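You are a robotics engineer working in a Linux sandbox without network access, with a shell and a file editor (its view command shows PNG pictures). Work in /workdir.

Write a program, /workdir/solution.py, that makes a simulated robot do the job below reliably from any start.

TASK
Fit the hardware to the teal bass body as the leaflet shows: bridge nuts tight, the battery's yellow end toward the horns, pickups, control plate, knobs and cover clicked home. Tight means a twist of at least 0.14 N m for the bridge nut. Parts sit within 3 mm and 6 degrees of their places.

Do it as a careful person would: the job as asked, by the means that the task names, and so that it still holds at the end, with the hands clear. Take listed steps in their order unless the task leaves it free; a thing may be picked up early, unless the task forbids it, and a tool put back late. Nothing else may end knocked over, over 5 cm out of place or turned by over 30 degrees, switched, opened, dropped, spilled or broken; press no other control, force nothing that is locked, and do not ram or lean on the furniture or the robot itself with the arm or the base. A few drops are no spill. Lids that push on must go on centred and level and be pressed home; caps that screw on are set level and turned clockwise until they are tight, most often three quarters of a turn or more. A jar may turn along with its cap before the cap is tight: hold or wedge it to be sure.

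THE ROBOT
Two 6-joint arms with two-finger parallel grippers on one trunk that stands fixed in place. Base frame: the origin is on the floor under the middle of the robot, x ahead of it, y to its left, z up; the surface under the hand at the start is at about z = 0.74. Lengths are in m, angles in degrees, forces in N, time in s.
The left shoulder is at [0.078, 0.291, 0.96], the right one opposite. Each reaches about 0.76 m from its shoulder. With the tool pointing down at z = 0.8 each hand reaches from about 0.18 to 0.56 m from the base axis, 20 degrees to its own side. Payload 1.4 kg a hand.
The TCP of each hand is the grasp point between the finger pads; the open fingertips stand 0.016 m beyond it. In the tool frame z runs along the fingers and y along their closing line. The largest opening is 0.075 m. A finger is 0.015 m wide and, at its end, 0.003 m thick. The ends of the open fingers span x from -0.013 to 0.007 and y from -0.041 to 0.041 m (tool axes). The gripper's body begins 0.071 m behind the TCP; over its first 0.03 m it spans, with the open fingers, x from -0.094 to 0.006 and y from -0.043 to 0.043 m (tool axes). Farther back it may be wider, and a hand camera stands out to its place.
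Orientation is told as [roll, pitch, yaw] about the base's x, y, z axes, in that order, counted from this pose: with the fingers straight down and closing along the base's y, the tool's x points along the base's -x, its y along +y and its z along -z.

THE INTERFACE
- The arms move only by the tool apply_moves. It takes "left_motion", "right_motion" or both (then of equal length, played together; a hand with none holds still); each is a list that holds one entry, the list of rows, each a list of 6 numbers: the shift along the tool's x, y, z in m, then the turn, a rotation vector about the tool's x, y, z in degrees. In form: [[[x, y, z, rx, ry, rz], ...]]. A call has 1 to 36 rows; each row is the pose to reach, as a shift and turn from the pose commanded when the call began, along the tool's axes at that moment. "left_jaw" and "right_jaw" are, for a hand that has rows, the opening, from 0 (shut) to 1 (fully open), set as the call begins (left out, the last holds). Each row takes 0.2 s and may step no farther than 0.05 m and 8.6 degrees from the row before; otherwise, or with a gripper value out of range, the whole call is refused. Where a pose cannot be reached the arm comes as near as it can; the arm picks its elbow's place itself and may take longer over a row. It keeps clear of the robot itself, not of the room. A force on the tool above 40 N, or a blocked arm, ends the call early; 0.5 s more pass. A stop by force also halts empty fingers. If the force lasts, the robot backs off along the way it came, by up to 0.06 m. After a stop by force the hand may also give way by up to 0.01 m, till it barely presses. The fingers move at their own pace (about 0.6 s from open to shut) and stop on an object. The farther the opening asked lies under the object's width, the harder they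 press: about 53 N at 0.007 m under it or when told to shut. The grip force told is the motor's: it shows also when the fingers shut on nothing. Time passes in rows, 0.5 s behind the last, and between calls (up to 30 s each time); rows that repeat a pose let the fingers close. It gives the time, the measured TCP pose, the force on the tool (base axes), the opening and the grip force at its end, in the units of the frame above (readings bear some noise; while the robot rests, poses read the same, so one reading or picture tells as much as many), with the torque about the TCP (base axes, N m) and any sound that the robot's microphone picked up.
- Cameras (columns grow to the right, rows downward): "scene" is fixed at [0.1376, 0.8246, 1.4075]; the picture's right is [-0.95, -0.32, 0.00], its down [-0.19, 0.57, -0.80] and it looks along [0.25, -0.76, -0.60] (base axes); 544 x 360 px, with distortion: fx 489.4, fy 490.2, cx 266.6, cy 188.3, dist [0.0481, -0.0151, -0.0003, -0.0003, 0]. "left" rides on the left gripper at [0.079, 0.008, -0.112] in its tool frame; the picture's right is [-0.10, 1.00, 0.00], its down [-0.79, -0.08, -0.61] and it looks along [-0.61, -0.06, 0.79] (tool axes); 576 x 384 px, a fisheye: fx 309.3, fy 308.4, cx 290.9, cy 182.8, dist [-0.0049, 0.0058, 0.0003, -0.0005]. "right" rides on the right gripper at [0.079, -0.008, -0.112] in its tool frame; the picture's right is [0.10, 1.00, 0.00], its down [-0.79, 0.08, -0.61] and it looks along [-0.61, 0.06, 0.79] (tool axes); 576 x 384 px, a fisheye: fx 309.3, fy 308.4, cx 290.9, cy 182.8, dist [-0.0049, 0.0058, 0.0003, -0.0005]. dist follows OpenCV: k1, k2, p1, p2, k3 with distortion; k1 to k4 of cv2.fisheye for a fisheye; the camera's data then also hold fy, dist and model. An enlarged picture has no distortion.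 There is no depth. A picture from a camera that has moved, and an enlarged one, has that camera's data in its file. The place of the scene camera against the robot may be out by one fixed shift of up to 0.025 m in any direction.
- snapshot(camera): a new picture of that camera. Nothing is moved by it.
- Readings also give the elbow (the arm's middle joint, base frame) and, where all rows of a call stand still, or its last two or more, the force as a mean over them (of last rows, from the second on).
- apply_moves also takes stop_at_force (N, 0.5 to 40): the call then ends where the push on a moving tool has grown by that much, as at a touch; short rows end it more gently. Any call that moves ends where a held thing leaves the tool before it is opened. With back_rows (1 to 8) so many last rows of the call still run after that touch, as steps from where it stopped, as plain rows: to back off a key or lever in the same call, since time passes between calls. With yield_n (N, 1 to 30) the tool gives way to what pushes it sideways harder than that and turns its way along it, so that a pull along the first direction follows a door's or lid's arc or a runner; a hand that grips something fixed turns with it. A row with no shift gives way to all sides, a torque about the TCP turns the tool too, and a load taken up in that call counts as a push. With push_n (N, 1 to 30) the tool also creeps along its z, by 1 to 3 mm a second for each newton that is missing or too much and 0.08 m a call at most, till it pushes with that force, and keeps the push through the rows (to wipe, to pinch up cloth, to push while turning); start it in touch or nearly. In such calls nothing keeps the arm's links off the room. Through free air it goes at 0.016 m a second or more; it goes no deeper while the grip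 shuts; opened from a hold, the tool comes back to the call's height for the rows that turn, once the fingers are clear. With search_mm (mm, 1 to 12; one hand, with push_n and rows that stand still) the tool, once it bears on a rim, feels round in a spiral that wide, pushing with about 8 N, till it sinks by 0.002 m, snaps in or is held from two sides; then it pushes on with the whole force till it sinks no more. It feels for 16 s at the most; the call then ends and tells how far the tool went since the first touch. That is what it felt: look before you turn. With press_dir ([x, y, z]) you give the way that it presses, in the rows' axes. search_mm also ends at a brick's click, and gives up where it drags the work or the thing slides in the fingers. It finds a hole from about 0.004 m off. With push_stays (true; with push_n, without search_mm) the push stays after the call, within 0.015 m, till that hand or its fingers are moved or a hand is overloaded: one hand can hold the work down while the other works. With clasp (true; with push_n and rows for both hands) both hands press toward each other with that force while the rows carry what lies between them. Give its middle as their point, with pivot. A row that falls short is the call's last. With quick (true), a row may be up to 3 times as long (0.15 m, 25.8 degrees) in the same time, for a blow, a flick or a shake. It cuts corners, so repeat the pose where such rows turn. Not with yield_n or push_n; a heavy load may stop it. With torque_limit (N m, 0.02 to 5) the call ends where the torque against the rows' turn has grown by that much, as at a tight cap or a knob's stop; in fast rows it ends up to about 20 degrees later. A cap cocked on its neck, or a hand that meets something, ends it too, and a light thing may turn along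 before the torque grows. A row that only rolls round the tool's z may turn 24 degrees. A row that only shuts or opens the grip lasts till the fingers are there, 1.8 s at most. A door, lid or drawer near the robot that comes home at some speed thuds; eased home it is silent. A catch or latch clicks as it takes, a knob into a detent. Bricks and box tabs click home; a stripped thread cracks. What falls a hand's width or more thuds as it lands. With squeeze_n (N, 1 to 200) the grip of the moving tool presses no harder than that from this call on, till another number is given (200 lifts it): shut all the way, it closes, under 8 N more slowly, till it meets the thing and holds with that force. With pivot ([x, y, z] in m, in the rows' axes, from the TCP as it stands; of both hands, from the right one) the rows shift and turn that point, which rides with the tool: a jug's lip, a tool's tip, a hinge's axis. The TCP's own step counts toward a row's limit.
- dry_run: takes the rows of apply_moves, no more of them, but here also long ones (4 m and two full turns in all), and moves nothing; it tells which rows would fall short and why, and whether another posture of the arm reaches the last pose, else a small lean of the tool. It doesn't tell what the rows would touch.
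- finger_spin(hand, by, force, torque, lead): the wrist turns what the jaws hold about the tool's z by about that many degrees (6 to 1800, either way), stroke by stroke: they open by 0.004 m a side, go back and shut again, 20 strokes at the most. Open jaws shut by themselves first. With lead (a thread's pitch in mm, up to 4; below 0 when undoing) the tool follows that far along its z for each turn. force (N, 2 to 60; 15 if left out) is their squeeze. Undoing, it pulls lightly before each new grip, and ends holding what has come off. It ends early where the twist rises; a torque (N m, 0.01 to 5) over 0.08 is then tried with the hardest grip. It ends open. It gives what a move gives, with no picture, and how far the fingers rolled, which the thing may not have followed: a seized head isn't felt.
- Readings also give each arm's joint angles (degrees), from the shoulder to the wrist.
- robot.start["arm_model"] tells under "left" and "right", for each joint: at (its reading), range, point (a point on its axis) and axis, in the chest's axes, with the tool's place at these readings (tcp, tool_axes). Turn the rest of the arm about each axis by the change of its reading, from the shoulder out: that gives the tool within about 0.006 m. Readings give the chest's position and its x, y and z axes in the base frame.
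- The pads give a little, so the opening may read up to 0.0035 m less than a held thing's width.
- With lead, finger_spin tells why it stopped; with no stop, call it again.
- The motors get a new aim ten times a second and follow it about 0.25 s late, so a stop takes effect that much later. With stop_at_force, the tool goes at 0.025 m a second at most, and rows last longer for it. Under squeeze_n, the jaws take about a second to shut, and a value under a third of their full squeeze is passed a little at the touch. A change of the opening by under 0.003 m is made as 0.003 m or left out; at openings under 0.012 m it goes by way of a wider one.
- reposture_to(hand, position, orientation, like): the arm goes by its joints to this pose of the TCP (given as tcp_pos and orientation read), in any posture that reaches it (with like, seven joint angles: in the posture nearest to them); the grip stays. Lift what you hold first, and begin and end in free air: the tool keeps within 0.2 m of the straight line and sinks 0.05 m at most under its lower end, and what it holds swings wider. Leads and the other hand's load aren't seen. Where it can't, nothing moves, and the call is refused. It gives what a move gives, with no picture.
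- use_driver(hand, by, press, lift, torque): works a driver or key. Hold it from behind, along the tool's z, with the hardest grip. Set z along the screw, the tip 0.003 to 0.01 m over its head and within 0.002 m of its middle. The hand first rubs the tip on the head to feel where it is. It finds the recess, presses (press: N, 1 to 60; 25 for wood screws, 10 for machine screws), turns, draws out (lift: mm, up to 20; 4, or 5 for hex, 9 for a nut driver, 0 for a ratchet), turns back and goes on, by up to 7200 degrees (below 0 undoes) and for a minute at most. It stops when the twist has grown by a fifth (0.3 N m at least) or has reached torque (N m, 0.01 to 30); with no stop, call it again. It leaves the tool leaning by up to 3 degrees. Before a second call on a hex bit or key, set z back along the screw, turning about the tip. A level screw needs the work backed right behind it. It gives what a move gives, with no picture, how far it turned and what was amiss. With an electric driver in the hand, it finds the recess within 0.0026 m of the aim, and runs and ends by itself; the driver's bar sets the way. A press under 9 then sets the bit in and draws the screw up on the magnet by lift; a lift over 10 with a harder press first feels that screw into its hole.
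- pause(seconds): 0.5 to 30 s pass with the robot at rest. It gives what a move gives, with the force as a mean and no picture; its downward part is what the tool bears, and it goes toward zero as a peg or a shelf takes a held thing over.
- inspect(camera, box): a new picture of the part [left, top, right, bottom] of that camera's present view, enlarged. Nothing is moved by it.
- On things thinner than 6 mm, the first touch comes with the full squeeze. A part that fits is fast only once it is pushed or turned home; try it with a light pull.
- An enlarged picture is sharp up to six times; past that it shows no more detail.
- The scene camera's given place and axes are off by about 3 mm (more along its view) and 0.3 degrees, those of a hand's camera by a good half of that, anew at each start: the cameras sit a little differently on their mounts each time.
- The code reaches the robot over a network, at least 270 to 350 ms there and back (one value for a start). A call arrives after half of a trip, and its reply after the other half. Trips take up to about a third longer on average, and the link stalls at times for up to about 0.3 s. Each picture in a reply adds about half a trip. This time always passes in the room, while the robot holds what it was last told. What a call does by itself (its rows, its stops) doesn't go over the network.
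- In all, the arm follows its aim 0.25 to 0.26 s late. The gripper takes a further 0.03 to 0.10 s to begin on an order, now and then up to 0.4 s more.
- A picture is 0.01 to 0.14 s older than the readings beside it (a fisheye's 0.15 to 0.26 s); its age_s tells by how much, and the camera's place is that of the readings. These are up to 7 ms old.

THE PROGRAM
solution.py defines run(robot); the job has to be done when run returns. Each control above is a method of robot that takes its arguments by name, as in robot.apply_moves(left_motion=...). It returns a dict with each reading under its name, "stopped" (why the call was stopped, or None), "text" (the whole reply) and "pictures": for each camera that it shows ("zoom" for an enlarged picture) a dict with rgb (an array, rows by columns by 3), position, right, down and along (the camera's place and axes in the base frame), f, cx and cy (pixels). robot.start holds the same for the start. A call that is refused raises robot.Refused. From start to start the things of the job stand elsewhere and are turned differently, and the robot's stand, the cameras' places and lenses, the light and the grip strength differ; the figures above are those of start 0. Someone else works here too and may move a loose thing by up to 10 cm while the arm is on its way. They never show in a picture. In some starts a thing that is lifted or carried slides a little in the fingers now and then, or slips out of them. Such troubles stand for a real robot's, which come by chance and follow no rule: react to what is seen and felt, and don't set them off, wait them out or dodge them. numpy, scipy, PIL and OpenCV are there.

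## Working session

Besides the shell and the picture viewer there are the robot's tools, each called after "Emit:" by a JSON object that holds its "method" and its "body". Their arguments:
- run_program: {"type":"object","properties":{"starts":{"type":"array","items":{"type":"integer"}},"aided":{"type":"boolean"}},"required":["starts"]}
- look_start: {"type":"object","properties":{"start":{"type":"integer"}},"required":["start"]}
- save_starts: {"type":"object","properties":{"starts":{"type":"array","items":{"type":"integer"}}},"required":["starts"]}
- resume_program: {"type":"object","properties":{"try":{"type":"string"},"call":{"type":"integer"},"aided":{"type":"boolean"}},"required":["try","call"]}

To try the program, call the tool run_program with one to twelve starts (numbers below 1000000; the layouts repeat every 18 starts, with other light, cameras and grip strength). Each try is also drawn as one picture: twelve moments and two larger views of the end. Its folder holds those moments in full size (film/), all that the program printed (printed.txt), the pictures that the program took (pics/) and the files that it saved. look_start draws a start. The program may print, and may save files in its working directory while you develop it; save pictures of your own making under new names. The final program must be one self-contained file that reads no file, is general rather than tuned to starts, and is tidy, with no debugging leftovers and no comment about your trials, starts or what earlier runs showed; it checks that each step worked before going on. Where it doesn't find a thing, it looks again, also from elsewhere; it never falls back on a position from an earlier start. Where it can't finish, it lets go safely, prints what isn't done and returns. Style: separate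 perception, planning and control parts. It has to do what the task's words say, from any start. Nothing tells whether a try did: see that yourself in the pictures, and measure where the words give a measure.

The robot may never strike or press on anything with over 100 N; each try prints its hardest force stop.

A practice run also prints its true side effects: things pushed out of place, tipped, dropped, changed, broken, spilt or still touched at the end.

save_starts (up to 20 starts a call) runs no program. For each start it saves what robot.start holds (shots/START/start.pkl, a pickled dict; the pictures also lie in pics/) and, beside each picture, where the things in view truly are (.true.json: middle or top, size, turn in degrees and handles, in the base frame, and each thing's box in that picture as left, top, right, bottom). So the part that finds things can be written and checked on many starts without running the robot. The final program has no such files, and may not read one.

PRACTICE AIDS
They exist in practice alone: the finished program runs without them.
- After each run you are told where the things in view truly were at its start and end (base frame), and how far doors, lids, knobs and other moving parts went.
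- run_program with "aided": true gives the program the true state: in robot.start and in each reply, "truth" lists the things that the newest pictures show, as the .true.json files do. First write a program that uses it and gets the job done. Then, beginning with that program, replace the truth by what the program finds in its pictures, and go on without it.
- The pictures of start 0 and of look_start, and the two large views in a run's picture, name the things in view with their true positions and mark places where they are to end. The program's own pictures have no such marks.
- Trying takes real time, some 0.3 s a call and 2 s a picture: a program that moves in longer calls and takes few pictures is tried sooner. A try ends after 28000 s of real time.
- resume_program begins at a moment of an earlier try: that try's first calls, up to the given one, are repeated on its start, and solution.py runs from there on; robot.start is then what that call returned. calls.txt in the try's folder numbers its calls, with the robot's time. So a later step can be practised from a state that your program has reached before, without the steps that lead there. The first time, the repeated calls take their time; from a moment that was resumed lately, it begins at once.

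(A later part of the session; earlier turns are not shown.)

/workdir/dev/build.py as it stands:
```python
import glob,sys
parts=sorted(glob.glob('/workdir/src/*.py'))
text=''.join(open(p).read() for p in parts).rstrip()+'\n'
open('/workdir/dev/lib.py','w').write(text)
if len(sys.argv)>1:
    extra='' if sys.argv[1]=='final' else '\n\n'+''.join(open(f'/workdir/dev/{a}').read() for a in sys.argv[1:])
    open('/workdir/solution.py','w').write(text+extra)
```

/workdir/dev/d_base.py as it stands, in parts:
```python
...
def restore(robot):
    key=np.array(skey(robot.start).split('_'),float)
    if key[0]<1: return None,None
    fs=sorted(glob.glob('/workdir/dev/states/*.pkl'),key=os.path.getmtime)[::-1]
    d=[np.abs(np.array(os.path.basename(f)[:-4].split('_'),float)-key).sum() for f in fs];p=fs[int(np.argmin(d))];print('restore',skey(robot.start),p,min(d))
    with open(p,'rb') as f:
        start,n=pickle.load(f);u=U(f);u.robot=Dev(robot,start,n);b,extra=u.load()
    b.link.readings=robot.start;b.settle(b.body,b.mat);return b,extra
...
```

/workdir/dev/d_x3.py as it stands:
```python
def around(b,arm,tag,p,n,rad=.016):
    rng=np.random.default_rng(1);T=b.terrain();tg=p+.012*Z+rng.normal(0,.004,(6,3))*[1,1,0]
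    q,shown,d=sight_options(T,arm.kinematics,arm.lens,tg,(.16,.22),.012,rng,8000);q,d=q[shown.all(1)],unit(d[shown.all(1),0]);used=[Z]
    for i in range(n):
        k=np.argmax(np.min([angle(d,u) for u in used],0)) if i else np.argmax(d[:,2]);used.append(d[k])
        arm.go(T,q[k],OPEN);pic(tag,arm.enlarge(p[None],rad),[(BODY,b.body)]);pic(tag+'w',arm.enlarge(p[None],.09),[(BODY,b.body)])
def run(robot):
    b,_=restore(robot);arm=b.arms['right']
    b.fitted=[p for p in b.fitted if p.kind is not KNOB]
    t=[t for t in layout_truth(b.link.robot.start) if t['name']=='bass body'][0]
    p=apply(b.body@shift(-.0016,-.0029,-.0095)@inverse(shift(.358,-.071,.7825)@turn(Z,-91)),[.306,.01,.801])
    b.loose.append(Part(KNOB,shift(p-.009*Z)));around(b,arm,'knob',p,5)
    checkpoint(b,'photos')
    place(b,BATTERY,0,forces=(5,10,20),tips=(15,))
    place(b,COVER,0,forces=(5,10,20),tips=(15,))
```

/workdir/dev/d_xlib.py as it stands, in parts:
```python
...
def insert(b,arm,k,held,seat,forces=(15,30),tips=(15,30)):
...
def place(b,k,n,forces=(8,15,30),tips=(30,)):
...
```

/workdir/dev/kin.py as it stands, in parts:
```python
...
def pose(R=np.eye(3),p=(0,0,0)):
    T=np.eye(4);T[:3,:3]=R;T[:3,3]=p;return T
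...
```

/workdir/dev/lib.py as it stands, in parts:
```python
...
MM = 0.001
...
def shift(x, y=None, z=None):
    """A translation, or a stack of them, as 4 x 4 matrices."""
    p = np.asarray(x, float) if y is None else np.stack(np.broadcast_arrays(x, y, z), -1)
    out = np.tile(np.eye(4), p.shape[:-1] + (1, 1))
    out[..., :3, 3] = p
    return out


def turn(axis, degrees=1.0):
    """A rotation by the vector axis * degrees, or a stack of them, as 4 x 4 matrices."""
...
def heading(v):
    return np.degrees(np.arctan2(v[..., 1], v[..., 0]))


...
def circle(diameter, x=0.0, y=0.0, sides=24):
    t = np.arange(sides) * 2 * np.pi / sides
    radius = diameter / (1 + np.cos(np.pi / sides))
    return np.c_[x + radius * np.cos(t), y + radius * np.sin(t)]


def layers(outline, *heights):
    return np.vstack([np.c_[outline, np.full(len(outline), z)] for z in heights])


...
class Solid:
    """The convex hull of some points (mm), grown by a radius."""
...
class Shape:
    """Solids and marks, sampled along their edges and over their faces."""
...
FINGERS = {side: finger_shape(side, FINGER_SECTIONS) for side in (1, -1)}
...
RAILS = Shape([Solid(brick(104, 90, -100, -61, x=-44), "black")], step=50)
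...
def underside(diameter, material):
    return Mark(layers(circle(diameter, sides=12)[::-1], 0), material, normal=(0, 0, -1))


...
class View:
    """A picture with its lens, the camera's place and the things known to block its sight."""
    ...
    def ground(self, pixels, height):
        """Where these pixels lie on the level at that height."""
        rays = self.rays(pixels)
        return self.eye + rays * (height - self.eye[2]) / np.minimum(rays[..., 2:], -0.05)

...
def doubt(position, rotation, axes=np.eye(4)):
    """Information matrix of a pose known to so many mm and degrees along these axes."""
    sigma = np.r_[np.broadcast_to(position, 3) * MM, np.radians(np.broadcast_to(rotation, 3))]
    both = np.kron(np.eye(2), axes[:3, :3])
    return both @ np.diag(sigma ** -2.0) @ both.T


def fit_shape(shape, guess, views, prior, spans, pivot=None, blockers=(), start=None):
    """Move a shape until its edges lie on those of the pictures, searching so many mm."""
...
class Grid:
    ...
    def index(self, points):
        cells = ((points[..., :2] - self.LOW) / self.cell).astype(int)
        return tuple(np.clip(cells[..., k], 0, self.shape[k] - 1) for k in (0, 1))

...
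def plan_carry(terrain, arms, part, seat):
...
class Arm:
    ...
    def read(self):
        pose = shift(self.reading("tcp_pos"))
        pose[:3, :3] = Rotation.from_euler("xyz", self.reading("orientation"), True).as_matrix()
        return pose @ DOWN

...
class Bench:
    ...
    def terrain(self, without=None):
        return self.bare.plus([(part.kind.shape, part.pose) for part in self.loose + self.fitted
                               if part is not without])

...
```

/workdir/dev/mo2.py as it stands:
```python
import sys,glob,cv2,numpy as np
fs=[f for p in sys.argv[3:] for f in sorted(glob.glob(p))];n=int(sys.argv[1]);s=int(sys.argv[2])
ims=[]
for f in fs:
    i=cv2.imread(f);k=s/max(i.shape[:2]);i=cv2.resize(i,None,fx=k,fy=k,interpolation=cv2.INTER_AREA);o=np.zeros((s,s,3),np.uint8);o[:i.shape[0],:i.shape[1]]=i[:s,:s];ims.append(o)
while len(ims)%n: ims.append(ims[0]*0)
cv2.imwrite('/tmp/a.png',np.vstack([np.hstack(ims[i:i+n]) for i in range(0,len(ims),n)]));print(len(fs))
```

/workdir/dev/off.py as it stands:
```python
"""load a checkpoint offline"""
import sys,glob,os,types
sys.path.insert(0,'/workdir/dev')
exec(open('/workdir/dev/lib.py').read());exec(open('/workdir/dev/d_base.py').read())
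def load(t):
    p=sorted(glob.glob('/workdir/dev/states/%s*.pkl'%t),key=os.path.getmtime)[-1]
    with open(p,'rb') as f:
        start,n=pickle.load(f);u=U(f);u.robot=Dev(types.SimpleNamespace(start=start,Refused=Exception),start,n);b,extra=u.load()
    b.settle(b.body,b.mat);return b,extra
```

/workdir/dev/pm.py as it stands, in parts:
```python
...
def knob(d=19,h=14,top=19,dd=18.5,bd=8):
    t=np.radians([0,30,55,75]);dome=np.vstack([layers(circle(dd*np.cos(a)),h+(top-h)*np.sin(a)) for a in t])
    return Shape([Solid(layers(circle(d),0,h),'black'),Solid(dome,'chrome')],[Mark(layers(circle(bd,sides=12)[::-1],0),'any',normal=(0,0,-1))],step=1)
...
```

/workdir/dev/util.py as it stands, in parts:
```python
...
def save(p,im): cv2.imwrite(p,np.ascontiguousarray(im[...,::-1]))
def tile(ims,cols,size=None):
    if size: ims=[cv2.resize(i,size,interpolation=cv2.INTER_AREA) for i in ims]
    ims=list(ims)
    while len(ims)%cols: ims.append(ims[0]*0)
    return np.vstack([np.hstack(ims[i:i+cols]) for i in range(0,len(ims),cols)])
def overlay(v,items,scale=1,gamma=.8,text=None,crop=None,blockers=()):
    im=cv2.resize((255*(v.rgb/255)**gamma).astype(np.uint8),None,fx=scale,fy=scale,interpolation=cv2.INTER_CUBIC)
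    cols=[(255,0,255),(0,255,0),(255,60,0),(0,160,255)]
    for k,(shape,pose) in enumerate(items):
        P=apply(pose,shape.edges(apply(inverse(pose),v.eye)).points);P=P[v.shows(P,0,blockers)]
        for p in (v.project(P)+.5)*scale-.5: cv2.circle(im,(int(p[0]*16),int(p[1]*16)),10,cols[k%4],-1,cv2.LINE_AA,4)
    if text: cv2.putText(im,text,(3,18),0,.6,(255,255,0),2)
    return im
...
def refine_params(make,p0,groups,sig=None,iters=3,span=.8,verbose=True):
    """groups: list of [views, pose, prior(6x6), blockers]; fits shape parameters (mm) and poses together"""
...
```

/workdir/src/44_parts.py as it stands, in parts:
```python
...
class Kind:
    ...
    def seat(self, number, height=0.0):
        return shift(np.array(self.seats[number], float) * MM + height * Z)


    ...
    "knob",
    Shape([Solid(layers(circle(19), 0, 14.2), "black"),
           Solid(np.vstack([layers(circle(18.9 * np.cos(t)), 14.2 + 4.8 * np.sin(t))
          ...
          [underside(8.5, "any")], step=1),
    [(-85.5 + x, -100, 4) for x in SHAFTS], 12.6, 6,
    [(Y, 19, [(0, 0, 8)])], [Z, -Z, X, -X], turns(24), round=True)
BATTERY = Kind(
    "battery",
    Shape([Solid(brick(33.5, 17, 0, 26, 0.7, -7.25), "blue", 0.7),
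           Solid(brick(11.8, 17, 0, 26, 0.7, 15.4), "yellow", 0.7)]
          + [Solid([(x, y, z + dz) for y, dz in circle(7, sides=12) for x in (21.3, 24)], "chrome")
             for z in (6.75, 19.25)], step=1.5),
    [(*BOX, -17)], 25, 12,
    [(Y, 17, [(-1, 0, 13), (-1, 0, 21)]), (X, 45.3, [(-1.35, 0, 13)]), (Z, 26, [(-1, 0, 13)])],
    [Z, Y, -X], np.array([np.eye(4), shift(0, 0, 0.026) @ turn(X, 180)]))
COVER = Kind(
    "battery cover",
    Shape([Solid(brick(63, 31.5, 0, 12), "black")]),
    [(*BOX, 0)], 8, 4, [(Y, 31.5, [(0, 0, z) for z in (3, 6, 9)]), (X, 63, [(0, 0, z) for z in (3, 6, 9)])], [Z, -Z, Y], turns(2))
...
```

```bash
cd /workdir && cat >> dev/util.py <<'EOF'
def loadv(path):
    d,bl,items=pickle.load(open(path,'rb'));v=View.__new__(View);v.__dict__.update(d);v.cache={}
    v.blockers=list(zip([FINGERS[1],FINGERS[-1],RAILS],bl));return v,items
EOF
cat > /tmp/kf.py <<'EOF'
import sys;sys.path.insert(0,'/workdir/dev')
from util import *
def make(d,h,dc,hs,r1,z1,r2,z2,hole):
    return Shape([Solid(layers(circle(d),0,h),'black'),Solid(np.vstack([layers(circle(dc),h,hs),layers(circle(2*r1),z1),layers(circle(2*r2),z2),layers(circle(4),19)]),'chrome')],[underside(hole,'any')],step=1)
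p0=dict(d=18.6,h=12.5,dc=19,hs=15.5,r1=8.3,z1=17.2,r2=5.5,z2=18.4,hole=7)
vs=[loadv(f)[0] for f in sorted(glob.glob('/workdir/runs/026_start14/v_*knob.pkl'))]
sh=make(**p0)
# triangulate the middle
c=vs[0].ground(np.array([305.,320]),.801);best=None
for yaw in range(0,360,20):
    P=shift(c)@turn(Z,yaw)@turn(X,90)@shift(0,0,-.0095)
    f=fit_shape(sh,P,vs[:1],doubt((3,3,.3),(.5,.5,15)),(4,3,2,1,.7),pivot=c)
    f=fit_shape(sh,f.pose,vs,doubt(2,5),(3,2,1.5),pivot=c)
    if best is None or f.support>best.support: best=f
G=[]
for v in vs:
    f=fit_shape(sh,best.pose,[v],doubt(1.5,1.5),(3,2,1.5,1),pivot=c);G.append([[v],f.pose,doubt(.7,.7),()])
for n in ('023_start14/v_001_pre','023_start14/v_002_held','022_start14/v_008_held'):
    v,it=loadv(f'/workdir/runs/{n}.pkl');P=shift(it[0][:3,3]);f=fit_shape(sh,P,[v],doubt((2,2,.5),.3),(3,2,1.5,1));G.append([[v],f.pose,doubt((1,1,.5),.3),()])
p=refine_params(make,p0,G,iters=4,span=.7,sig=dict(z1=.1,z2=.1));sh=make(**p)
save('/tmp/a.png',tile([overlay(g[0][0],[(sh,g[1])]) for g in G],4,(390,390)))
EOF
cd dev && python3 /tmp/kf.py
```

```text
support 0.74 d=19.13(0.03) h=12.25(0.03) dc=19.05(0.04) hs=15.40(0.05) r1=7.87(0.11) z1=17.06(0.09) r2=5.55(0.19) z2=18.52(0.08) hole=7.45(0.09)
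```

View /tmp/a.png

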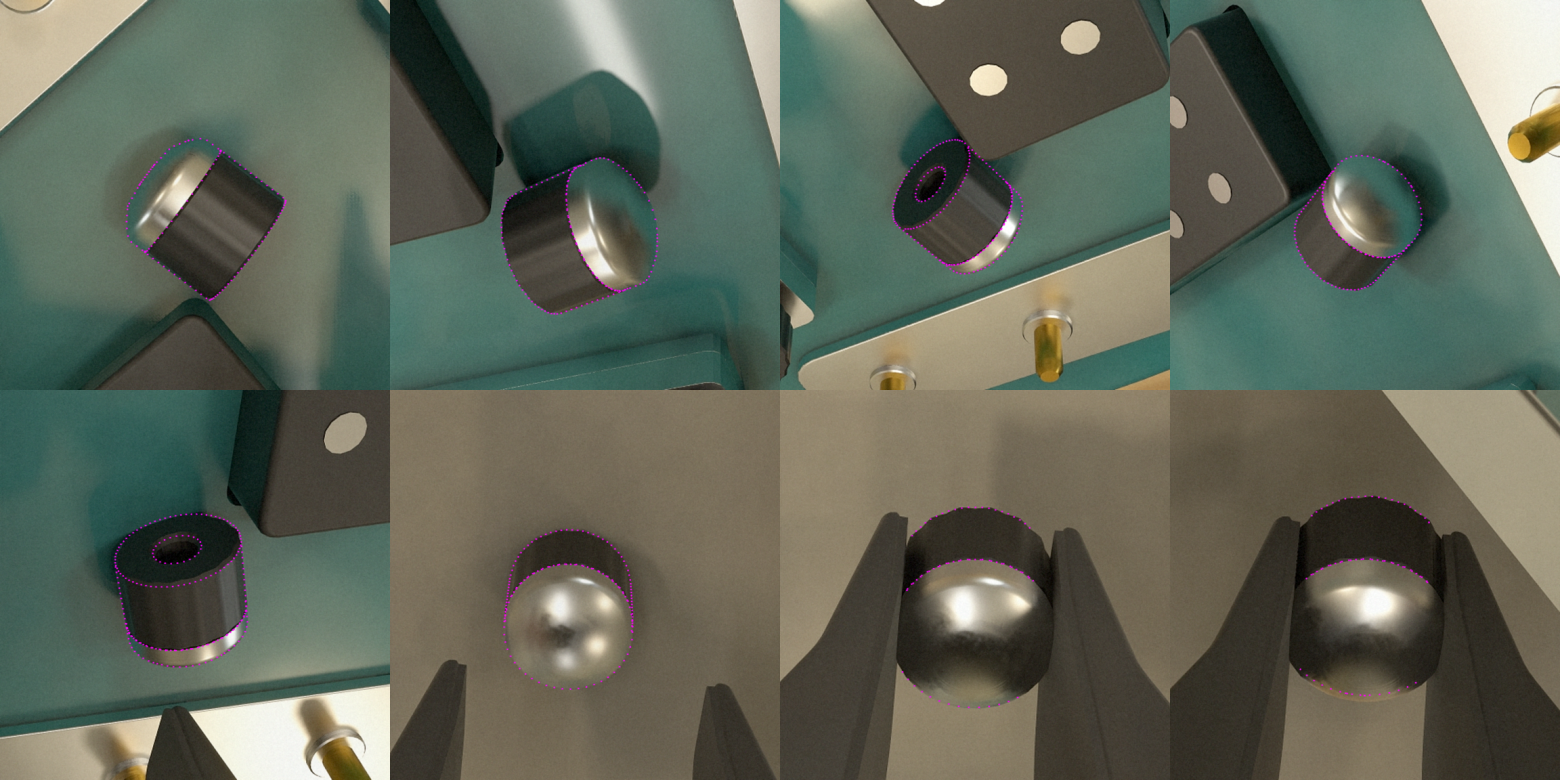

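```bash
cd /workdir && python3 - <<'EOF'
p='src/44_parts.py';s=open(p).read()
a=s.index('    Shape([Solid(layers(circle(19), 0, 14.2)');b=s.index('    [(-85.5 + x, -100, 4)')
s=s[:a]+'''    Shape([Solid(layers(circle(19.1), 0, 12.3), "black"),
           Solid(np.vstack([layers(circle(19.05), 12.3, 15.4), layers(circle(15.8), 17.1),
                            layers(circle(11), 18.5), layers(circle(4), 19)]), "chrome")],
          [underside(7.4, "any")], step=1),
'''+s[b:]
s=s.replace("(X, 45.3, [(-1.35, 0, 13)])","(X, 48, [(0, 0, 19.25), (0, 0, 6.75)])").replace("[(-1, 0, 13), (-1, 0, 21)]","[(-1, 0, z) for z in (5, 13, 21)]")
open(p,'w').write(s)
p='dev/d_x3.py';s=open(p).read()
s=s[:s.index("    b.fitted=[p")]+s[s.index("    place(b,BATTERY"):]
open(p,'w').write(s)
EOF
python3 dev/build.py d_base.py d_xlib.py d_x3.py; cat > /tmp/d1.py <<'EOF'
exec(open('/workdir/dev/off.py').read())
b,_=load('921.8')
for k in (BATTERY,COVER):
    part=[p for p in b.loose if p.kind is k][0];c=plan_carry(b.terrain(part),{h:a.kinematics for h,a in b.arms.items()},part,shift(0,0,k.let_go*MM)@b.body@k.seat(0));print(c and (c.hand,c.width,c.cost,c.grasp.round(3)))
EOF
python3 /tmp/d1.py
```

```text
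('right', np.float64(0.048), np.float64(3.6768392087712), array([[ 0.  , -1.  ,  0.  ,  0.  ],
       [ 0.99,  0.  , -0.13,  0.  ],
       [ 0.13,  0.  ,  0.99, -0.01],
       [ 0.  ,  0.  ,  0.  ,  1.  ]]))
('right', np.float64(0.0315), np.float64(2.433100950715336), array([[-0.97,  0.  ,  0.26, -0.  ],
       [ 0.  ,  1.  ,  0.  ,  0.  ],
       [-0.26,  0.  , -0.97,  0.02],
       [ 0.  ,  0.  ,  0.  ,  1.  ]]))
```

Emit:
{"method": "resume_program", "body": {"try": "026_start14", "call": 482, "aided": true}}

```text
start 14: the program ran to its end; ended at 1078 s after 84 calls; force stops 0; side effects: none; picture: runs/027_start14/film.png
truly, at the start (base frame, m): bass body middle [0.357, -0.069, 0.782], turned -90.0 degrees; bass bridge middle [0.294, 0.203, 0.757], turned -90.0 degrees; string saddle middle [0.181, 0.147, 0.748], turned 51.0 degrees; string saddle middle [0.427, 0.267, 0.762], turned 22.0 degrees; string saddle middle [0.436, 0.298, 0.762], turned 158.0 degrees; string saddle middle [0.425, 0.156, 0.762], turned -67.0 degrees; bass battery middle [0.516, -0.353, 0.765], turned 4.0 degrees; wide pickup middle [0.249, -0.345, 0.768], turned -83.0 degrees; slim pickup middle [0.275, -0.415, 0.768], turned -90.0 degrees; bridge nut middle [0.265, 0.283, 0.759], turned -23.0 degrees; bridge nut middle [0.35, 0.288, 0.759], turned 73.0 degrees; control plate middle [0.372, -0.376, 0.77], turned -90.0 degrees; dome knob middle [0.579, -0.328, 0.761], turned 11.0 degrees; dome knob middle [0.57, -0.44, 0.761], turned -174.0 degrees; dome knob middle [0.446, -0.373, 0.761], turned 140.0 degrees; battery cover middle [0.47, -0.464, 0.757], turned -46.0 degrees
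truly, at the end (base frame, m): bass body middle [0.358, -0.071, 0.782], turned -91.0 degrees; bass bridge middle [0.362, 0.074, 0.797], turned -91.0 degrees; string saddle middle [0.181, 0.147, 0.748], turned 51.0 degrees; string saddle middle [0.352, 0.062, 0.806], turned 89.0 degrees; string saddle middle [0.436, 0.298, 0.762], turned 158.0 degrees; string saddle middle [0.425, 0.156, 0.762], turned -67.0 degrees; bass battery middle [0.456, 0.002, 0.785], turned -91.0 degrees; wide pickup middle [0.362, -0.017, 0.788], turned -91.0 degrees; slim pickup middle [0.361, -0.097, 0.789], turned -91.0 degrees; bridge nut middle [0.308, 0.063, 0.81], turned 16.0 degrees; bridge nut middle [0.35, 0.288, 0.759], turned 73.0 degrees; control plate middle [0.262, 0.014, 0.791], turned 89.0 degrees; dome knob middle [0.307, 0.01, 0.801], turned -75.0 degrees; dome knob middle [0.57, -0.44, 0.761], turned -174.0 degrees; dome knob middle [0.446, -0.373, 0.761], turned 140.0 degrees; battery cover middle [0.441, -0.005, 0.803], turned 95.0 degrees
k held [-0.84 -1.05  0.08  0.47 -0.17  0.08] 0.73 seat [-1.14 -1.74 -1.21  0.15 -0.16  0.06] 0.77 0.23
 off [-0.47 -1.3  -0.5   0.13 -0.08  0.11]
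 look held [ 0.2   0.27  0.12  0.11 -0.05  0.28] 0.67 seat [-0.55 -1.97 -0.73  0.25 -0.13  0.23] 0.75 0.2
 off [-1.31 -0.9  -0.84  0.07 -0.03  0.23]
 off [-0.25 -0.51 -1.85  0.07 -0.14 -0.08]
   wig [ -0.49   0.22 -16.37   0.07  -0.04  -0.07] [-2.9 -2.3 -0.2] t 965.0  
   push 5 [ -0.44   0.24 -12.47   0.28  -0.22  -0.1 ] [0.5 0.1 4.3] t 968.2  
   push 10 [ -0.92   0.34 -11.87   0.48  -0.31  -0.12] [2.  0.8 9.8] t 971.4  
   push 20 [ -0.99   0.55 -10.18   0.79  -0.49  -0.15] [ 0.4 -0.7 17.8] t 974.7  
   relax [ -0.62   0.44 -11.78   0.69  -0.39  -0.13] [-5.8 -4.8  6.7] t 978.5  
   truth [{'centre': [0.456, 0.001, 0.802], 'yaw': -90.0, 'tilt': 1, 'foot_top_z': [0.789, 0.816]}]
   tip 15 [ -1.38  -0.02 -24.31   0.02  -0.5   -0.26] [ 2.   1.5 18.1] t 991.4  
   relax [-4.1 -3.1  6.9]
   after [ 0.16 -2.21  4.77 -1.62  1.13  0.95] 0.75
   truth [{'centre': [0.456, 0.002, 0.785], 'yaw': -91.0, 'tilt': 0, 'foot_top_z': [0.772, 0.798]}]
CHECKPOINT battery call 525 t 1001.0
== battery cover right 0.0315 cost 2.43 tilts 25.0 15.0 plan 0.4 s
 refit [ 2.54  3.37 -1.83  0.08 -1.05 -3.31] 0.27
 at [ 0.52 -0.36 -1.41  0.46  0.19 -0.23]
 width 0.0315 52.9
 inhand [ 0.32 -1.13 -0.06  0.14  1.25 -0.68] 0.25 sd [0.28 0.19 0.31 0.41 0.59 0.23]
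 look held [ 0.    0.42  0.1  -0.08  0.09  0.38] 0.3 seat [ 0.76 -0.26  1.08  0.09 -0.11 -0.03] 0.65 0.14
 off [ 0.52 -0.32  0.41 -0.15 -0.16  0.17]
 look held [ 0.39  0.86  0.19 -0.04  0.16  0.2 ] 0.35 seat [ 0.08 -0.35  0.67  0.01 -0.26 -0.18] 0.78 0.09
 off [0.82 0.66 0.51 0.03 0.15 0.13]
 off [-0.08  0.18 -0.37  0.13  0.14  0.06]
   wig [ 0.65 -0.65  7.44 -0.37 -0.33  0.01] [-4.3 -2.   2.2] t 1041.7  
   push 5 [ 1.44 -1.08  3.23 -0.48 -0.52 -0.02] [0.7 0.8 5.9] t 1044.9  
   push 10 [ 2.15 -0.34  1.33 -0.41 -1.03  0.01] [-0.8 -1.8 13.5] t 1048.1  
   push 20 [ 2.61 -0.16 -2.47 -0.43 -1.13 -0.19] [-2.5 -2.7 19.5] t 1051.6  
   relax [ 1.95 -0.56 -0.36 -0.43 -1.13 -0.29] [-4.6 -3.6  7.6] t 1055.4  
   truth [{'centre': [0.457, 0.005, 0.803], 'yaw': 89.0, 'tilt': 8, 'foot_top_z': [0.792, 0.814]}]
   tip 15 [ 2.37 -1.08 -4.38 -0.52 -1.18  0.14] [2.8 1.2 9.3] t 1068.0  
   relax [-0.8 -0.9  6. ]
   after [-0.01  3.03 -2.87 -0.24 -0.87  0.1 ] 0.33
   truth [{'centre': [0.441, -0.005, 0.803], 'yaw': 95.0, 'tilt': 16, 'foot_top_z': [0.792, 0.815]}]
CHECKPOINT battery cover call 566 t 1077.5
```

```bash
cd /workdir && cat runs/027_start14/printed.txt | cut -c1-220 | head -24; python3 dev/mo2.py 6 260 'runs/027_start14/o_*'
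```

```text
restore 921.8_1705_4335_9796_3113_603_8462 /workdir/dev/states/921.8_1705_4335_9796_3113_606_8464.pkl 5.0
== battery right 0.048 cost 3.68 tilts 7.0 7.0 plan 1.0 s
 refit [ 1.59  1.03  0.66 -0.34 -0.19  0.46] 0.72
 at [ 0.08  0.29  2.   -0.04 -0.01  0.01]
 width 0.0473 53.2
 inhand [-1.16  1.11 -0.49 -0.34  0.1  -0.26] 0.77 sd [0.06 0.2  0.2  0.2  0.21 0.21]
 look held [-0.84 -1.05  0.08  0.47 -0.17  0.08] 0.73 seat [-1.14 -1.74 -1.21  0.15 -0.16  0.06] 0.77 0.23
 off [-0.47 -1.3  -0.5   0.13 -0.08  0.11]
 look held [ 0.2   0.27  0.12  0.11 -0.05  0.28] 0.67 seat [-0.55 -1.97 -0.73  0.25 -0.13  0.23] 0.75 0.2
 off [-1.31 -0.9  -0.84  0.07 -0.03  0.23]
 off [-0.25 -0.51 -1.85  0.07 -0.14 -0.08]
   wig [ -0.49   0.22 -16.37   0.07  -0.04  -0.07] [-2.9 -2.3 -0.2] t 965.0  
   push 5 [ -0.44   0.24 -12.47   0.28  -0.22  -0.1 ] [0.5 0.1 4.3] t 968.2  
   push 10 [ -0.92   0.34 -11.87   0.48  -0.31  -0.12] [2.  0.8 9.8] t 971.4  
   push 20 [ -0.99   0.55 -10.18   0.79  -0.49  -0.15] [ 0.4 -0.7 17.8] t 974.7  
   relax [ -0.62   0.44 -11.78   0.69  -0.39  -0.13] [-5.8 -4.8  6.7] t 978.5  
   truth [{'centre': [0.456, 0.001, 0.802], 'yaw': -90.0, 'tilt': 1, 'foot_top_z': [0.789, 0.816]}]
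   tip 15 [ -1.38  -0.02 -24.31   0.02  -0.5   -0.26] [ 2.   1.5 18.1] t 991.4  
   relax [-4.1 -3.1  6.9]
   after [ 0.16 -2.21  4.77 -1.62  1.13  0.95] 0.75
   truth [{'centre': [0.456, 0.002, 0.785], 'yaw': -91.0, 'tilt': 0, 'foot_top_z': [0.772, 0.798]}]
CHECKPOINT battery call 525 t 1001.0
== battery cover right 0.0315 cost 2.43 tilts 25.0 15.0 plan 0.4 s
 refit [ 2.54  3.37 -1.83  0.08 -1.05 -3.31] 0.27
12
```

View /tmp/a.png

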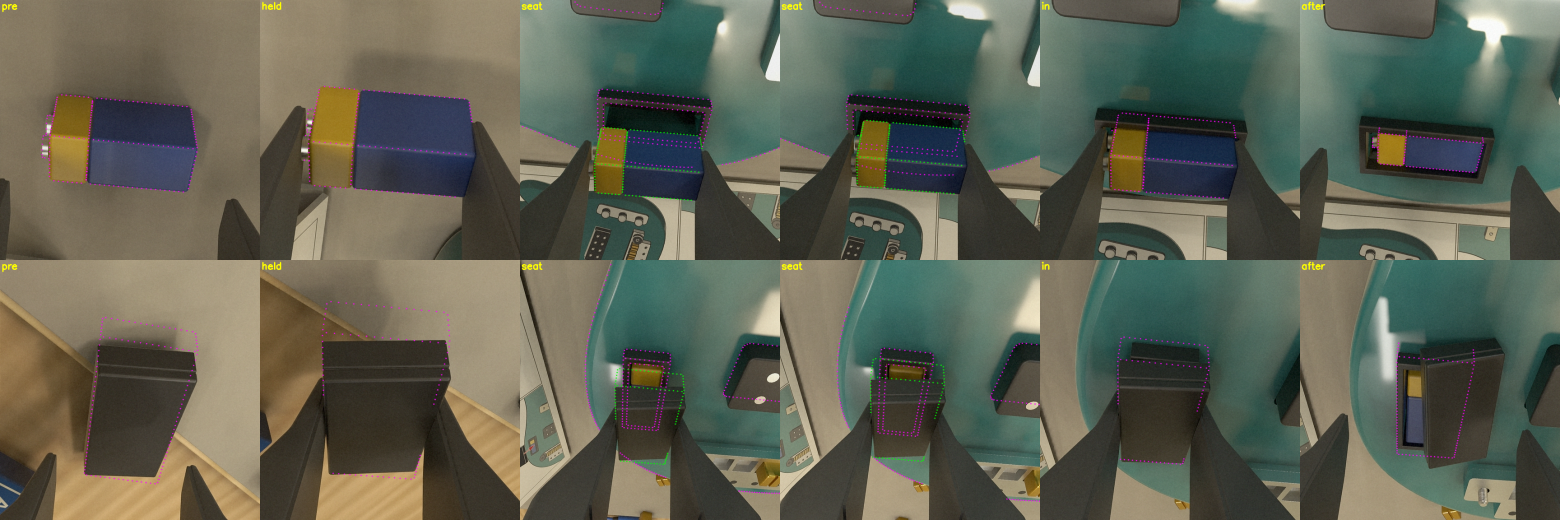

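```bash
cd /workdir && sed -i 's/\[(\*BOX, -17)\], 25, 12,/[(*BOX, -20)], 28, 18,/' src/44_parts.py && cat > dev/d_x3.py <<'EOF'
def run(robot):
    b,_=restore(robot);p=[p for p in b.loose if p.kind is COVER][0];k=COVER
    d=pickle.load(open('/workdir/runs/027_start14/v_007_pre.pkl','rb'));v=View.__new__(View);v.__dict__.update(d[0]);v.cache={};v.blockers=list(zip([FINGERS[1],FINGERS[-1],RAILS],d[1]))
    c=p.centre;F=[fit_shape(k.shape,shift(c)@turn(Z,heading(p.pose[:3,0]))@turn(Y,t)@shift(-k.middle),[v],doubt((4,4,1),4),(6,4,3,2,1.5,1,.7),pivot=c) for t in (-20,20)]
    f=max(F,key=lambda f:f.support);p.pose=f.pose;print([x.support for x in F])
    place(b,COVER,0,forces=(5,10,15,20),tips=(15,25))
EOF
python3 dev/build.py d_base.py d_xlib.py d_x3.py
```

```text
(no output)
```

Emit:
{"method": "resume_program", "body": {"try": "027_start14", "call": 525, "aided": true}}

```text
start 14: the program ran to its end; ended at 1085 s after 43 calls; force stops 0; side effects: none; picture: runs/028_start14/film.png
truly, at the start (base frame, m): bass body middle [0.357, -0.069, 0.782], turned -90.0 degrees; bass bridge middle [0.294, 0.203, 0.757], turned -90.0 degrees; string saddle middle [0.181, 0.147, 0.748], turned 51.0 degrees; string saddle middle [0.427, 0.267, 0.762], turned 22.0 degrees; string saddle middle [0.436, 0.298, 0.762], turned 158.0 degrees; string saddle middle [0.425, 0.156, 0.762], turned -67.0 degrees; bass battery middle [0.516, -0.353, 0.765], turned 4.0 degrees; wide pickup middle [0.249, -0.345, 0.768], turned -83.0 degrees; slim pickup middle [0.275, -0.415, 0.768], turned -90.0 degrees; bridge nut middle [0.265, 0.283, 0.759], turned -23.0 degrees; bridge nut middle [0.35, 0.288, 0.759], turned 73.0 degrees; control plate middle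 [0.372, -0.376, 0.77], turned -90.0 degrees; dome knob middle [0.579, -0.328, 0.761], turned 11.0 degrees; dome knob middle [0.57, -0.44, 0.761], turned -174.0 degrees; dome knob middle [0.446, -0.373, 0.761], turned 140.0 degrees; battery cover middle [0.47, -0.464, 0.757], turned -46.0 degrees
truly, at the end (base frame, m): bass body middle [0.358, -0.071, 0.782], turned -91.0 degrees; bass bridge middle [0.362, 0.074, 0.797], turned -91.0 degrees; string saddle middle [0.181, 0.147, 0.748], turned 51.0 degrees; string saddle middle [0.352, 0.062, 0.806], turned 89.0 degrees; string saddle middle [0.436, 0.298, 0.762], turned 158.0 degrees; string saddle middle [0.425, 0.156, 0.762], turned -67.0 degrees; bass battery middle [0.456, 0.002, 0.785], turned -91.0 degrees; wide pickup middle [0.362, -0.017, 0.788], turned -91.0 degrees; slim pickup middle [0.361, -0.097, 0.789], turned -91.0 degrees; bridge nut middle [0.309, 0.063, 0.81], turned 16.0 degrees; bridge nut middle [0.35, 0.288, 0.759], turned 73.0 degrees; control plate middle [0.262, 0.014, 0.791], turned 89.0 degrees; dome knob middle [0.307, 0.01, 0.801], turned -75.0 degrees; dome knob middle [0.57, -0.44, 0.761], turned -174.0 degrees; dome knob middle [0.446, -0.373, 0.761], turned 140.0 degrees; battery cover middle [0.444, -0.006, 0.804], turned 96.0 degrees
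restore 1001.0_1704_4333_9796_4509_36_8316 /workdir/dev/states/1001.0_1704_4333_9796_4508_39_8317.pkl 5.0
[np.float64(0.16632050904705462), np.float64(0.39516353246794184)]
== battery cover right 0.0315 cost 1.66 tilts 7.0 15.0 plan 0.4 s
 refit [ 1.25 -2.07  1.26  0.51 -0.4  -1.06] 0.58
 at [ 0.1   0.18  0.07 -0.11 -0.01  0.03]
 width 0.0312 52.8
 inhand [-0.51 -0.57  0.02 -0.71 -0.73 -0.04] 0.52 sd [0.15 0.09 0.27 0.38 0.42 0.19]
 look held [ 1.08  1.26 -0.1  -0.23  0.04  0.26] 0.46 seat [-0.83  0.12  0.78 -0.07  0.18 -0.11] 0.77 0.11
 off [-0.39 -0.44 -1.69 -0.12 -0.12  0.35]
 look held [ 0.5  -0.26 -0.08 -0.21  0.02  0.24] 0.48 seat [-0.59  0.17  1.02  0.01  0.21 -0.18] 0.77 0.09
 off [-0.12 -0.31 -1.98 -0.47 -0.16  0.24]
 off [-0.9  -0.17  0.01  0.04  0.11  0.01]
   wig [-0.13  0.62  7.14  0.34  0.29 -0.17] [-4.3 -2.2  0.2] t 1042.7  
   push 5 [-1.49  2.42  4.63  0.74  0.57 -0.17] [1.8 0.6 5.6] t 1045.9  
   push 10 [-1.6   2.71  3.53  1.05  0.75 -0.55] [ 2.1  1.7 11.3] t 1049.2  
   push 15 [-2.12  2.92  2.83  1.45  0.93 -0.65] [ 0.7  0.2 15.7] t 1052.4  
   push 20 [-2.61  3.22  1.82  1.45  0.93 -0.65] [-0.2 -0.7 21.3] t 1055.6  
   relax [-2.05  3.19  3.73  1.35  0.94 -0.63] [-4.2 -3.3  7.7] t 1059.4  
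   truth [{'centre': [0.459, 0.002, 0.805], 'yaw': 89.0, 'tilt': 3, 'foot_top_z': [0.799, 0.812]}]
   tip 15 [ 0.19 -0.92  3.2   0.49  0.28  0.07] [ 5.   3.6 10.9] t 1072.2  
   tip 25 [-0.28 -0.76  1.12  0.8   0.56 -0.21] [ 2.2  0.5 20.3] t 1074.6  
   relax [-1.4 -0.6  7.3]
   after [-0.81 -2.13 -1.43  0.11  0.84 -0.08] 0.37
   truth [{'centre': [0.444, -0.006, 0.804], 'yaw': 96.0, 'tilt': 15, 'foot_top_z': [0.792, 0.815]}]
CHECKPOINT battery cover call 568 t 1084.4
```

```bash
cd /workdir && python3 dev/mo2.py 6 260 'runs/028_start14/o_*'
```

```text
6
```

```bash
cd /workdir && python3 dev/mo2.py 3 500 'runs/028_start14/o_*'
```

```text
6
```

View /tmp/a.png

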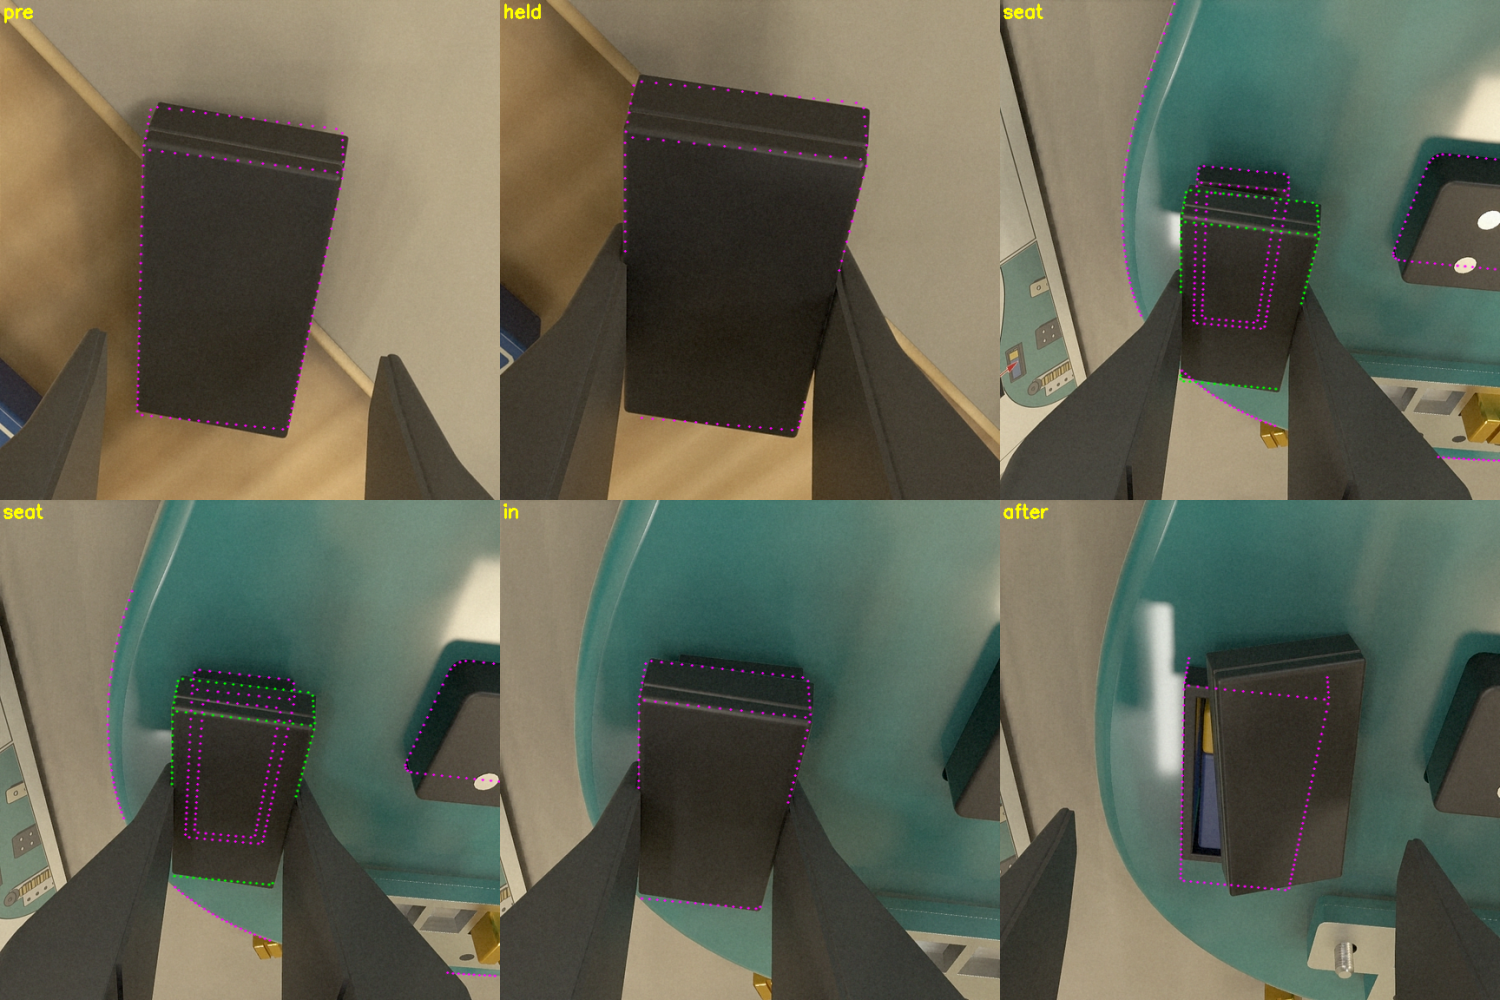

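```bash
cd /workdir
cat dev/d_survey.py; sed -n 1,50p dev/fg2.py
```

```text
def run(robot):
    import pickle,time,sys
    sys.path.insert(0,'/workdir/dev')
    np.set_printoptions(suppress=True,precision=2,linewidth=170)
    b=Bench(robot);t0=time.time()
    body=b.find_body();body=shift(*body[:2,3],.792)@turn(Z,heading(body[:3,0]));b.settle(body,guess_mat(body))
    b.calibrate()
    print('body',twist(b.body)*[1e3,1e3,1e3,1,1,1],'mat',(twist(inverse(b.body)@b.mat)*[1e3,1e3,1e3,1,1,1])[[0,1,5]],round(b.matfit.support,2),b.misses.round(1))
    for a in b.arms.values(): print(a.kinematics.offset,a.kinematics.sag,twist(a.mount)[:3]*1e3)
    print('t',time.time()-t0,time.process_time())
    def strip(v): 
        return {k:x for k,x in vars(v).items() if k not in('cache','blockers')}
    log=dict(body=b.body,mat=b.mat,cal=[strip(v) for v in b.cal_views],sight=[vars(s) for s in b.sightings],survey=[],zoom=[],close=[],kin={h:(a.kinematics.offset,a.kinematics.sag,a.mount) for h,a in b.arms.items()})
    import json,glob
    p0=np.array(robot.start['left_tcp_pos']);best=None
    truth={}
    orig=b.link.call
    def call(c,**k):
        r=orig(c,**k)
        tr=r.get('truth') or []
        for t in (tr['things'] if isinstance(tr,dict) else tr):
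            if t['name']!='bass body': truth[(t['name'],tuple(np.round(t['centre'],2)))]=t
        return r
    b.link.call=call
    T=b.bare;hi=Terrain(np.maximum(T.heights,.79))
    for hand in HANDS[::-1]:
        arm=b.use(hand);side=arm.kinematics.side
        pts=np.array([(x,y*side,0.) for x in np.arange(-.2,.3,.02) for y in np.arange(0,.47,.02)]);pts=apply(b.mat,pts)
        pts=pts[T.height(pts,.004)<b.mat[2,3]+.003];pts[:,2]=T.height(pts)+.008
        todo=np.ones(len(pts));done=set()
        for n in range(5):
            q,shown,ray=sight_options(T,arm.kinematics,arm.lens,pts[todo>0],(.22,.32),.05,b.rng)
            good=shown&(np.linalg.norm(ray,axis=2)<.38)&(angle(ray,Z)<48)
            k=np.argmax(good.sum(1)*(1-.1*travel(arm.angles,q)))
            if good[k].sum()<6: break
            arm.go(hi,q[k],OPEN,.004);v=arm.snapshot();todo[np.flatnonzero(todo)[good[k]]]=0
            print(hand,n,good[k].sum(),int(todo.sum()),end=' | ')
            log['survey'].append(strip(v))
            for key,t in list(truth.items()):
                c=np.array(t['centre'])
                if key in done or not v.shows(c[None],25)[0] or T.hides(v.eye,c[None])[0] or angle(v.eye-c,Z)>50: continue
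                done.add(key);z=arm.enlarge(c[None]+b.rng.normal(0,.004,3),max(t['size'])/2+.025);log['zoom'].append((strip(z),t))
            if todo.sum()<6: break
        for key,t in list(truth.items()):
            c=np.array(t['centre'])
            if (c[1]-b.mat[1,3])*side<0: continue
            tg=c+np.array([(i,j,.004) for i in(-1,0,1) for j in(-1,0,1)])*[max(t['size'])/3,max(t['size'])/3,1]
            q,shown,ray=sight_options(T,arm.kinematics,arm.lens,tg,(.19,.24),.035,b.rng)
            if not len(q): print('noview',key);continue
            k=np.argmax(shown.mean(1)*5-.3*travel(arm.angles,q)-abs(angle(ray[:,4],Z)-28)/30)
            try: arm.go(hi,q[k],OPEN,.004)
            except Trouble as e: print(e);continue
            log['close'].append((strip(arm.enlarge(c[None],max(t['size'])/2+.02)),t))
    print(len(truth),len(log['zoom']),len(log['close']),'t',time.time()-t0,time.process_time())
    pickle.dump(log,open('log.pkl','wb'))
from util import *
def fing(side,w,tz=16,nx=6.5,f0=-6.5,t0=2,h1=21,f1=-25,t1=5,f2=-46,t2=13,f3=-70,t3=21,fl=2,n3=6.5,i0=0):
    def piece(rows):
        return Solid([(x, side*(w*500+y), tz-h) for h,far,near,inner,thick in rows for x in (far,near) for y in (inner,thick)],'black')
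    a=(0,f0,nx,i0,t0);b=(h1,f1,nx,i0,t1);c=(42,f2,nx,fl*.5,t2);d=(58,f3,n3,fl,t3)
    return [piece([a,b]),piece([b,c]),piece([c,d])]
def make(w,**p): return Shape(fing(1,w,**p)+fing(-1,w,**p),step=1.5,creases=0)
def views():
    out=[]
    for s in(7,9):
        L=pickle.load(open(f'/workdir/runs/008_start{s}/log.pkl','rb'));g=[]
        for e in L:
            if e['tag']!='self': continue
            A=read_pose(e['r'],'right');w=e['r']['right_width']
            v=View(e['pics'][1]);v.pose=inverse(A)@v.pose;g.append((v,w))
        out.append(g)
    return out
if __name__=='__main__':
    G=views()
    p=dict(f0=-6.5,t0=2,h1=21,f1=-25,t1=5,f2=-46,t2=13,f3=-70,t3=21,fl=2,n3=6.5,i0=0);names=list(p)
    poses=[np.eye(4) for g in G]
    from scipy.spatial import cKDTree
    x=np.array(list(p.values()),float);x0=x.copy();sg=np.array([1,1,3,5,2,5,3,8,4,2,2,.3])
    mv=np.zeros((2,3))
    for it,span in enumerate((5,4,3,2,1.5,1,1,.7,.7)):
        n=len(x);H=np.diag(np.r_[sg**-2.,np.ones(6)/2**2]);b=H@np.r_[x0-x,-mv.ravel()]
        for gi,g in enumerate(G):
            pose=shift(mv[gi]*MM)
            for v,w in g:
                sh=make(w,**dict(zip(names,x)));m=match_edges(v,sh,pose,span*MM,pose[:3,3])
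                def dist(sh):
                    e=sh.edges(apply(inverse(pose),v.eye));P=apply(pose,e.points);uv=v.project(P);t=unit(v.project(P+1e-4*e.along)-uv)
                    nn=t[:,::-1]*[1,-1];sc=20
                    key=lambda uv,n:np.c_[uv,sc*(n[:,0]**2-n[:,1]**2),sc*2*n[:,0]*n[:,1]]
                    d,i=cKDTree(key(uv,nn)).query(key(m.pixels,m.normal))
                    return ((uv[i]-m.pixels)*nn[i]).sum(1)*np.sign((nn[i]*m.normal).sum(1))
                D=np.array([dist(make(w,**dict(zip(names,x+.1*e)))) for e in np.eye(n)]).T/.1;D[abs(D)>20]=0
                J=np.zeros((len(D),n+6));J[:,:n]=D;J[:,n+3*gi:n+3*gi+3]=m.slope[:,:3]*MM
                o=m.strength**2*np.exp(-.5*(m.offset/(.6*span*7))**2);k=o.argmax(1);i=np.arange(len(k));wt=o[i,k]*m.weight*(m.pixels[:,1]<540)
                H+=(J*wt[:,None]).T@J;b+=J.T@(wt*m.offset[i,k])
        d=np.linalg.solve(H,b);x+=d[:n];mv+=d[n:].reshape(2,3)
    p=dict(zip(names,x.round(2).tolist()));print(p,mv)
    save('/tmp/a.png',tile([overlay(v,[(make(w,**p),shift(mv[0]*MM))],1.3,.55) for v,w in G[0]],2))
    sh=make(.075,**p);R=[]
    for s in range(18):
        st=start_of(s)
        for h in HANDS:
            v=View(st['pictures'][h]);v.pose=inverse(read_pose(st,h))@v.pose
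            f=fit_shape(sh,np.eye(4),[v],doubt(2.5,.2),(5,3,2,1,1));R.append(np.r_[twist(f.pose)[:3]/MM,f.support,st[h+'_width']/MM])
    R=np.array(R);print(R.mean(0),R.std(0));print(R[::2].mean(0),R[1::2].mean(0));print(R[14:20])
```

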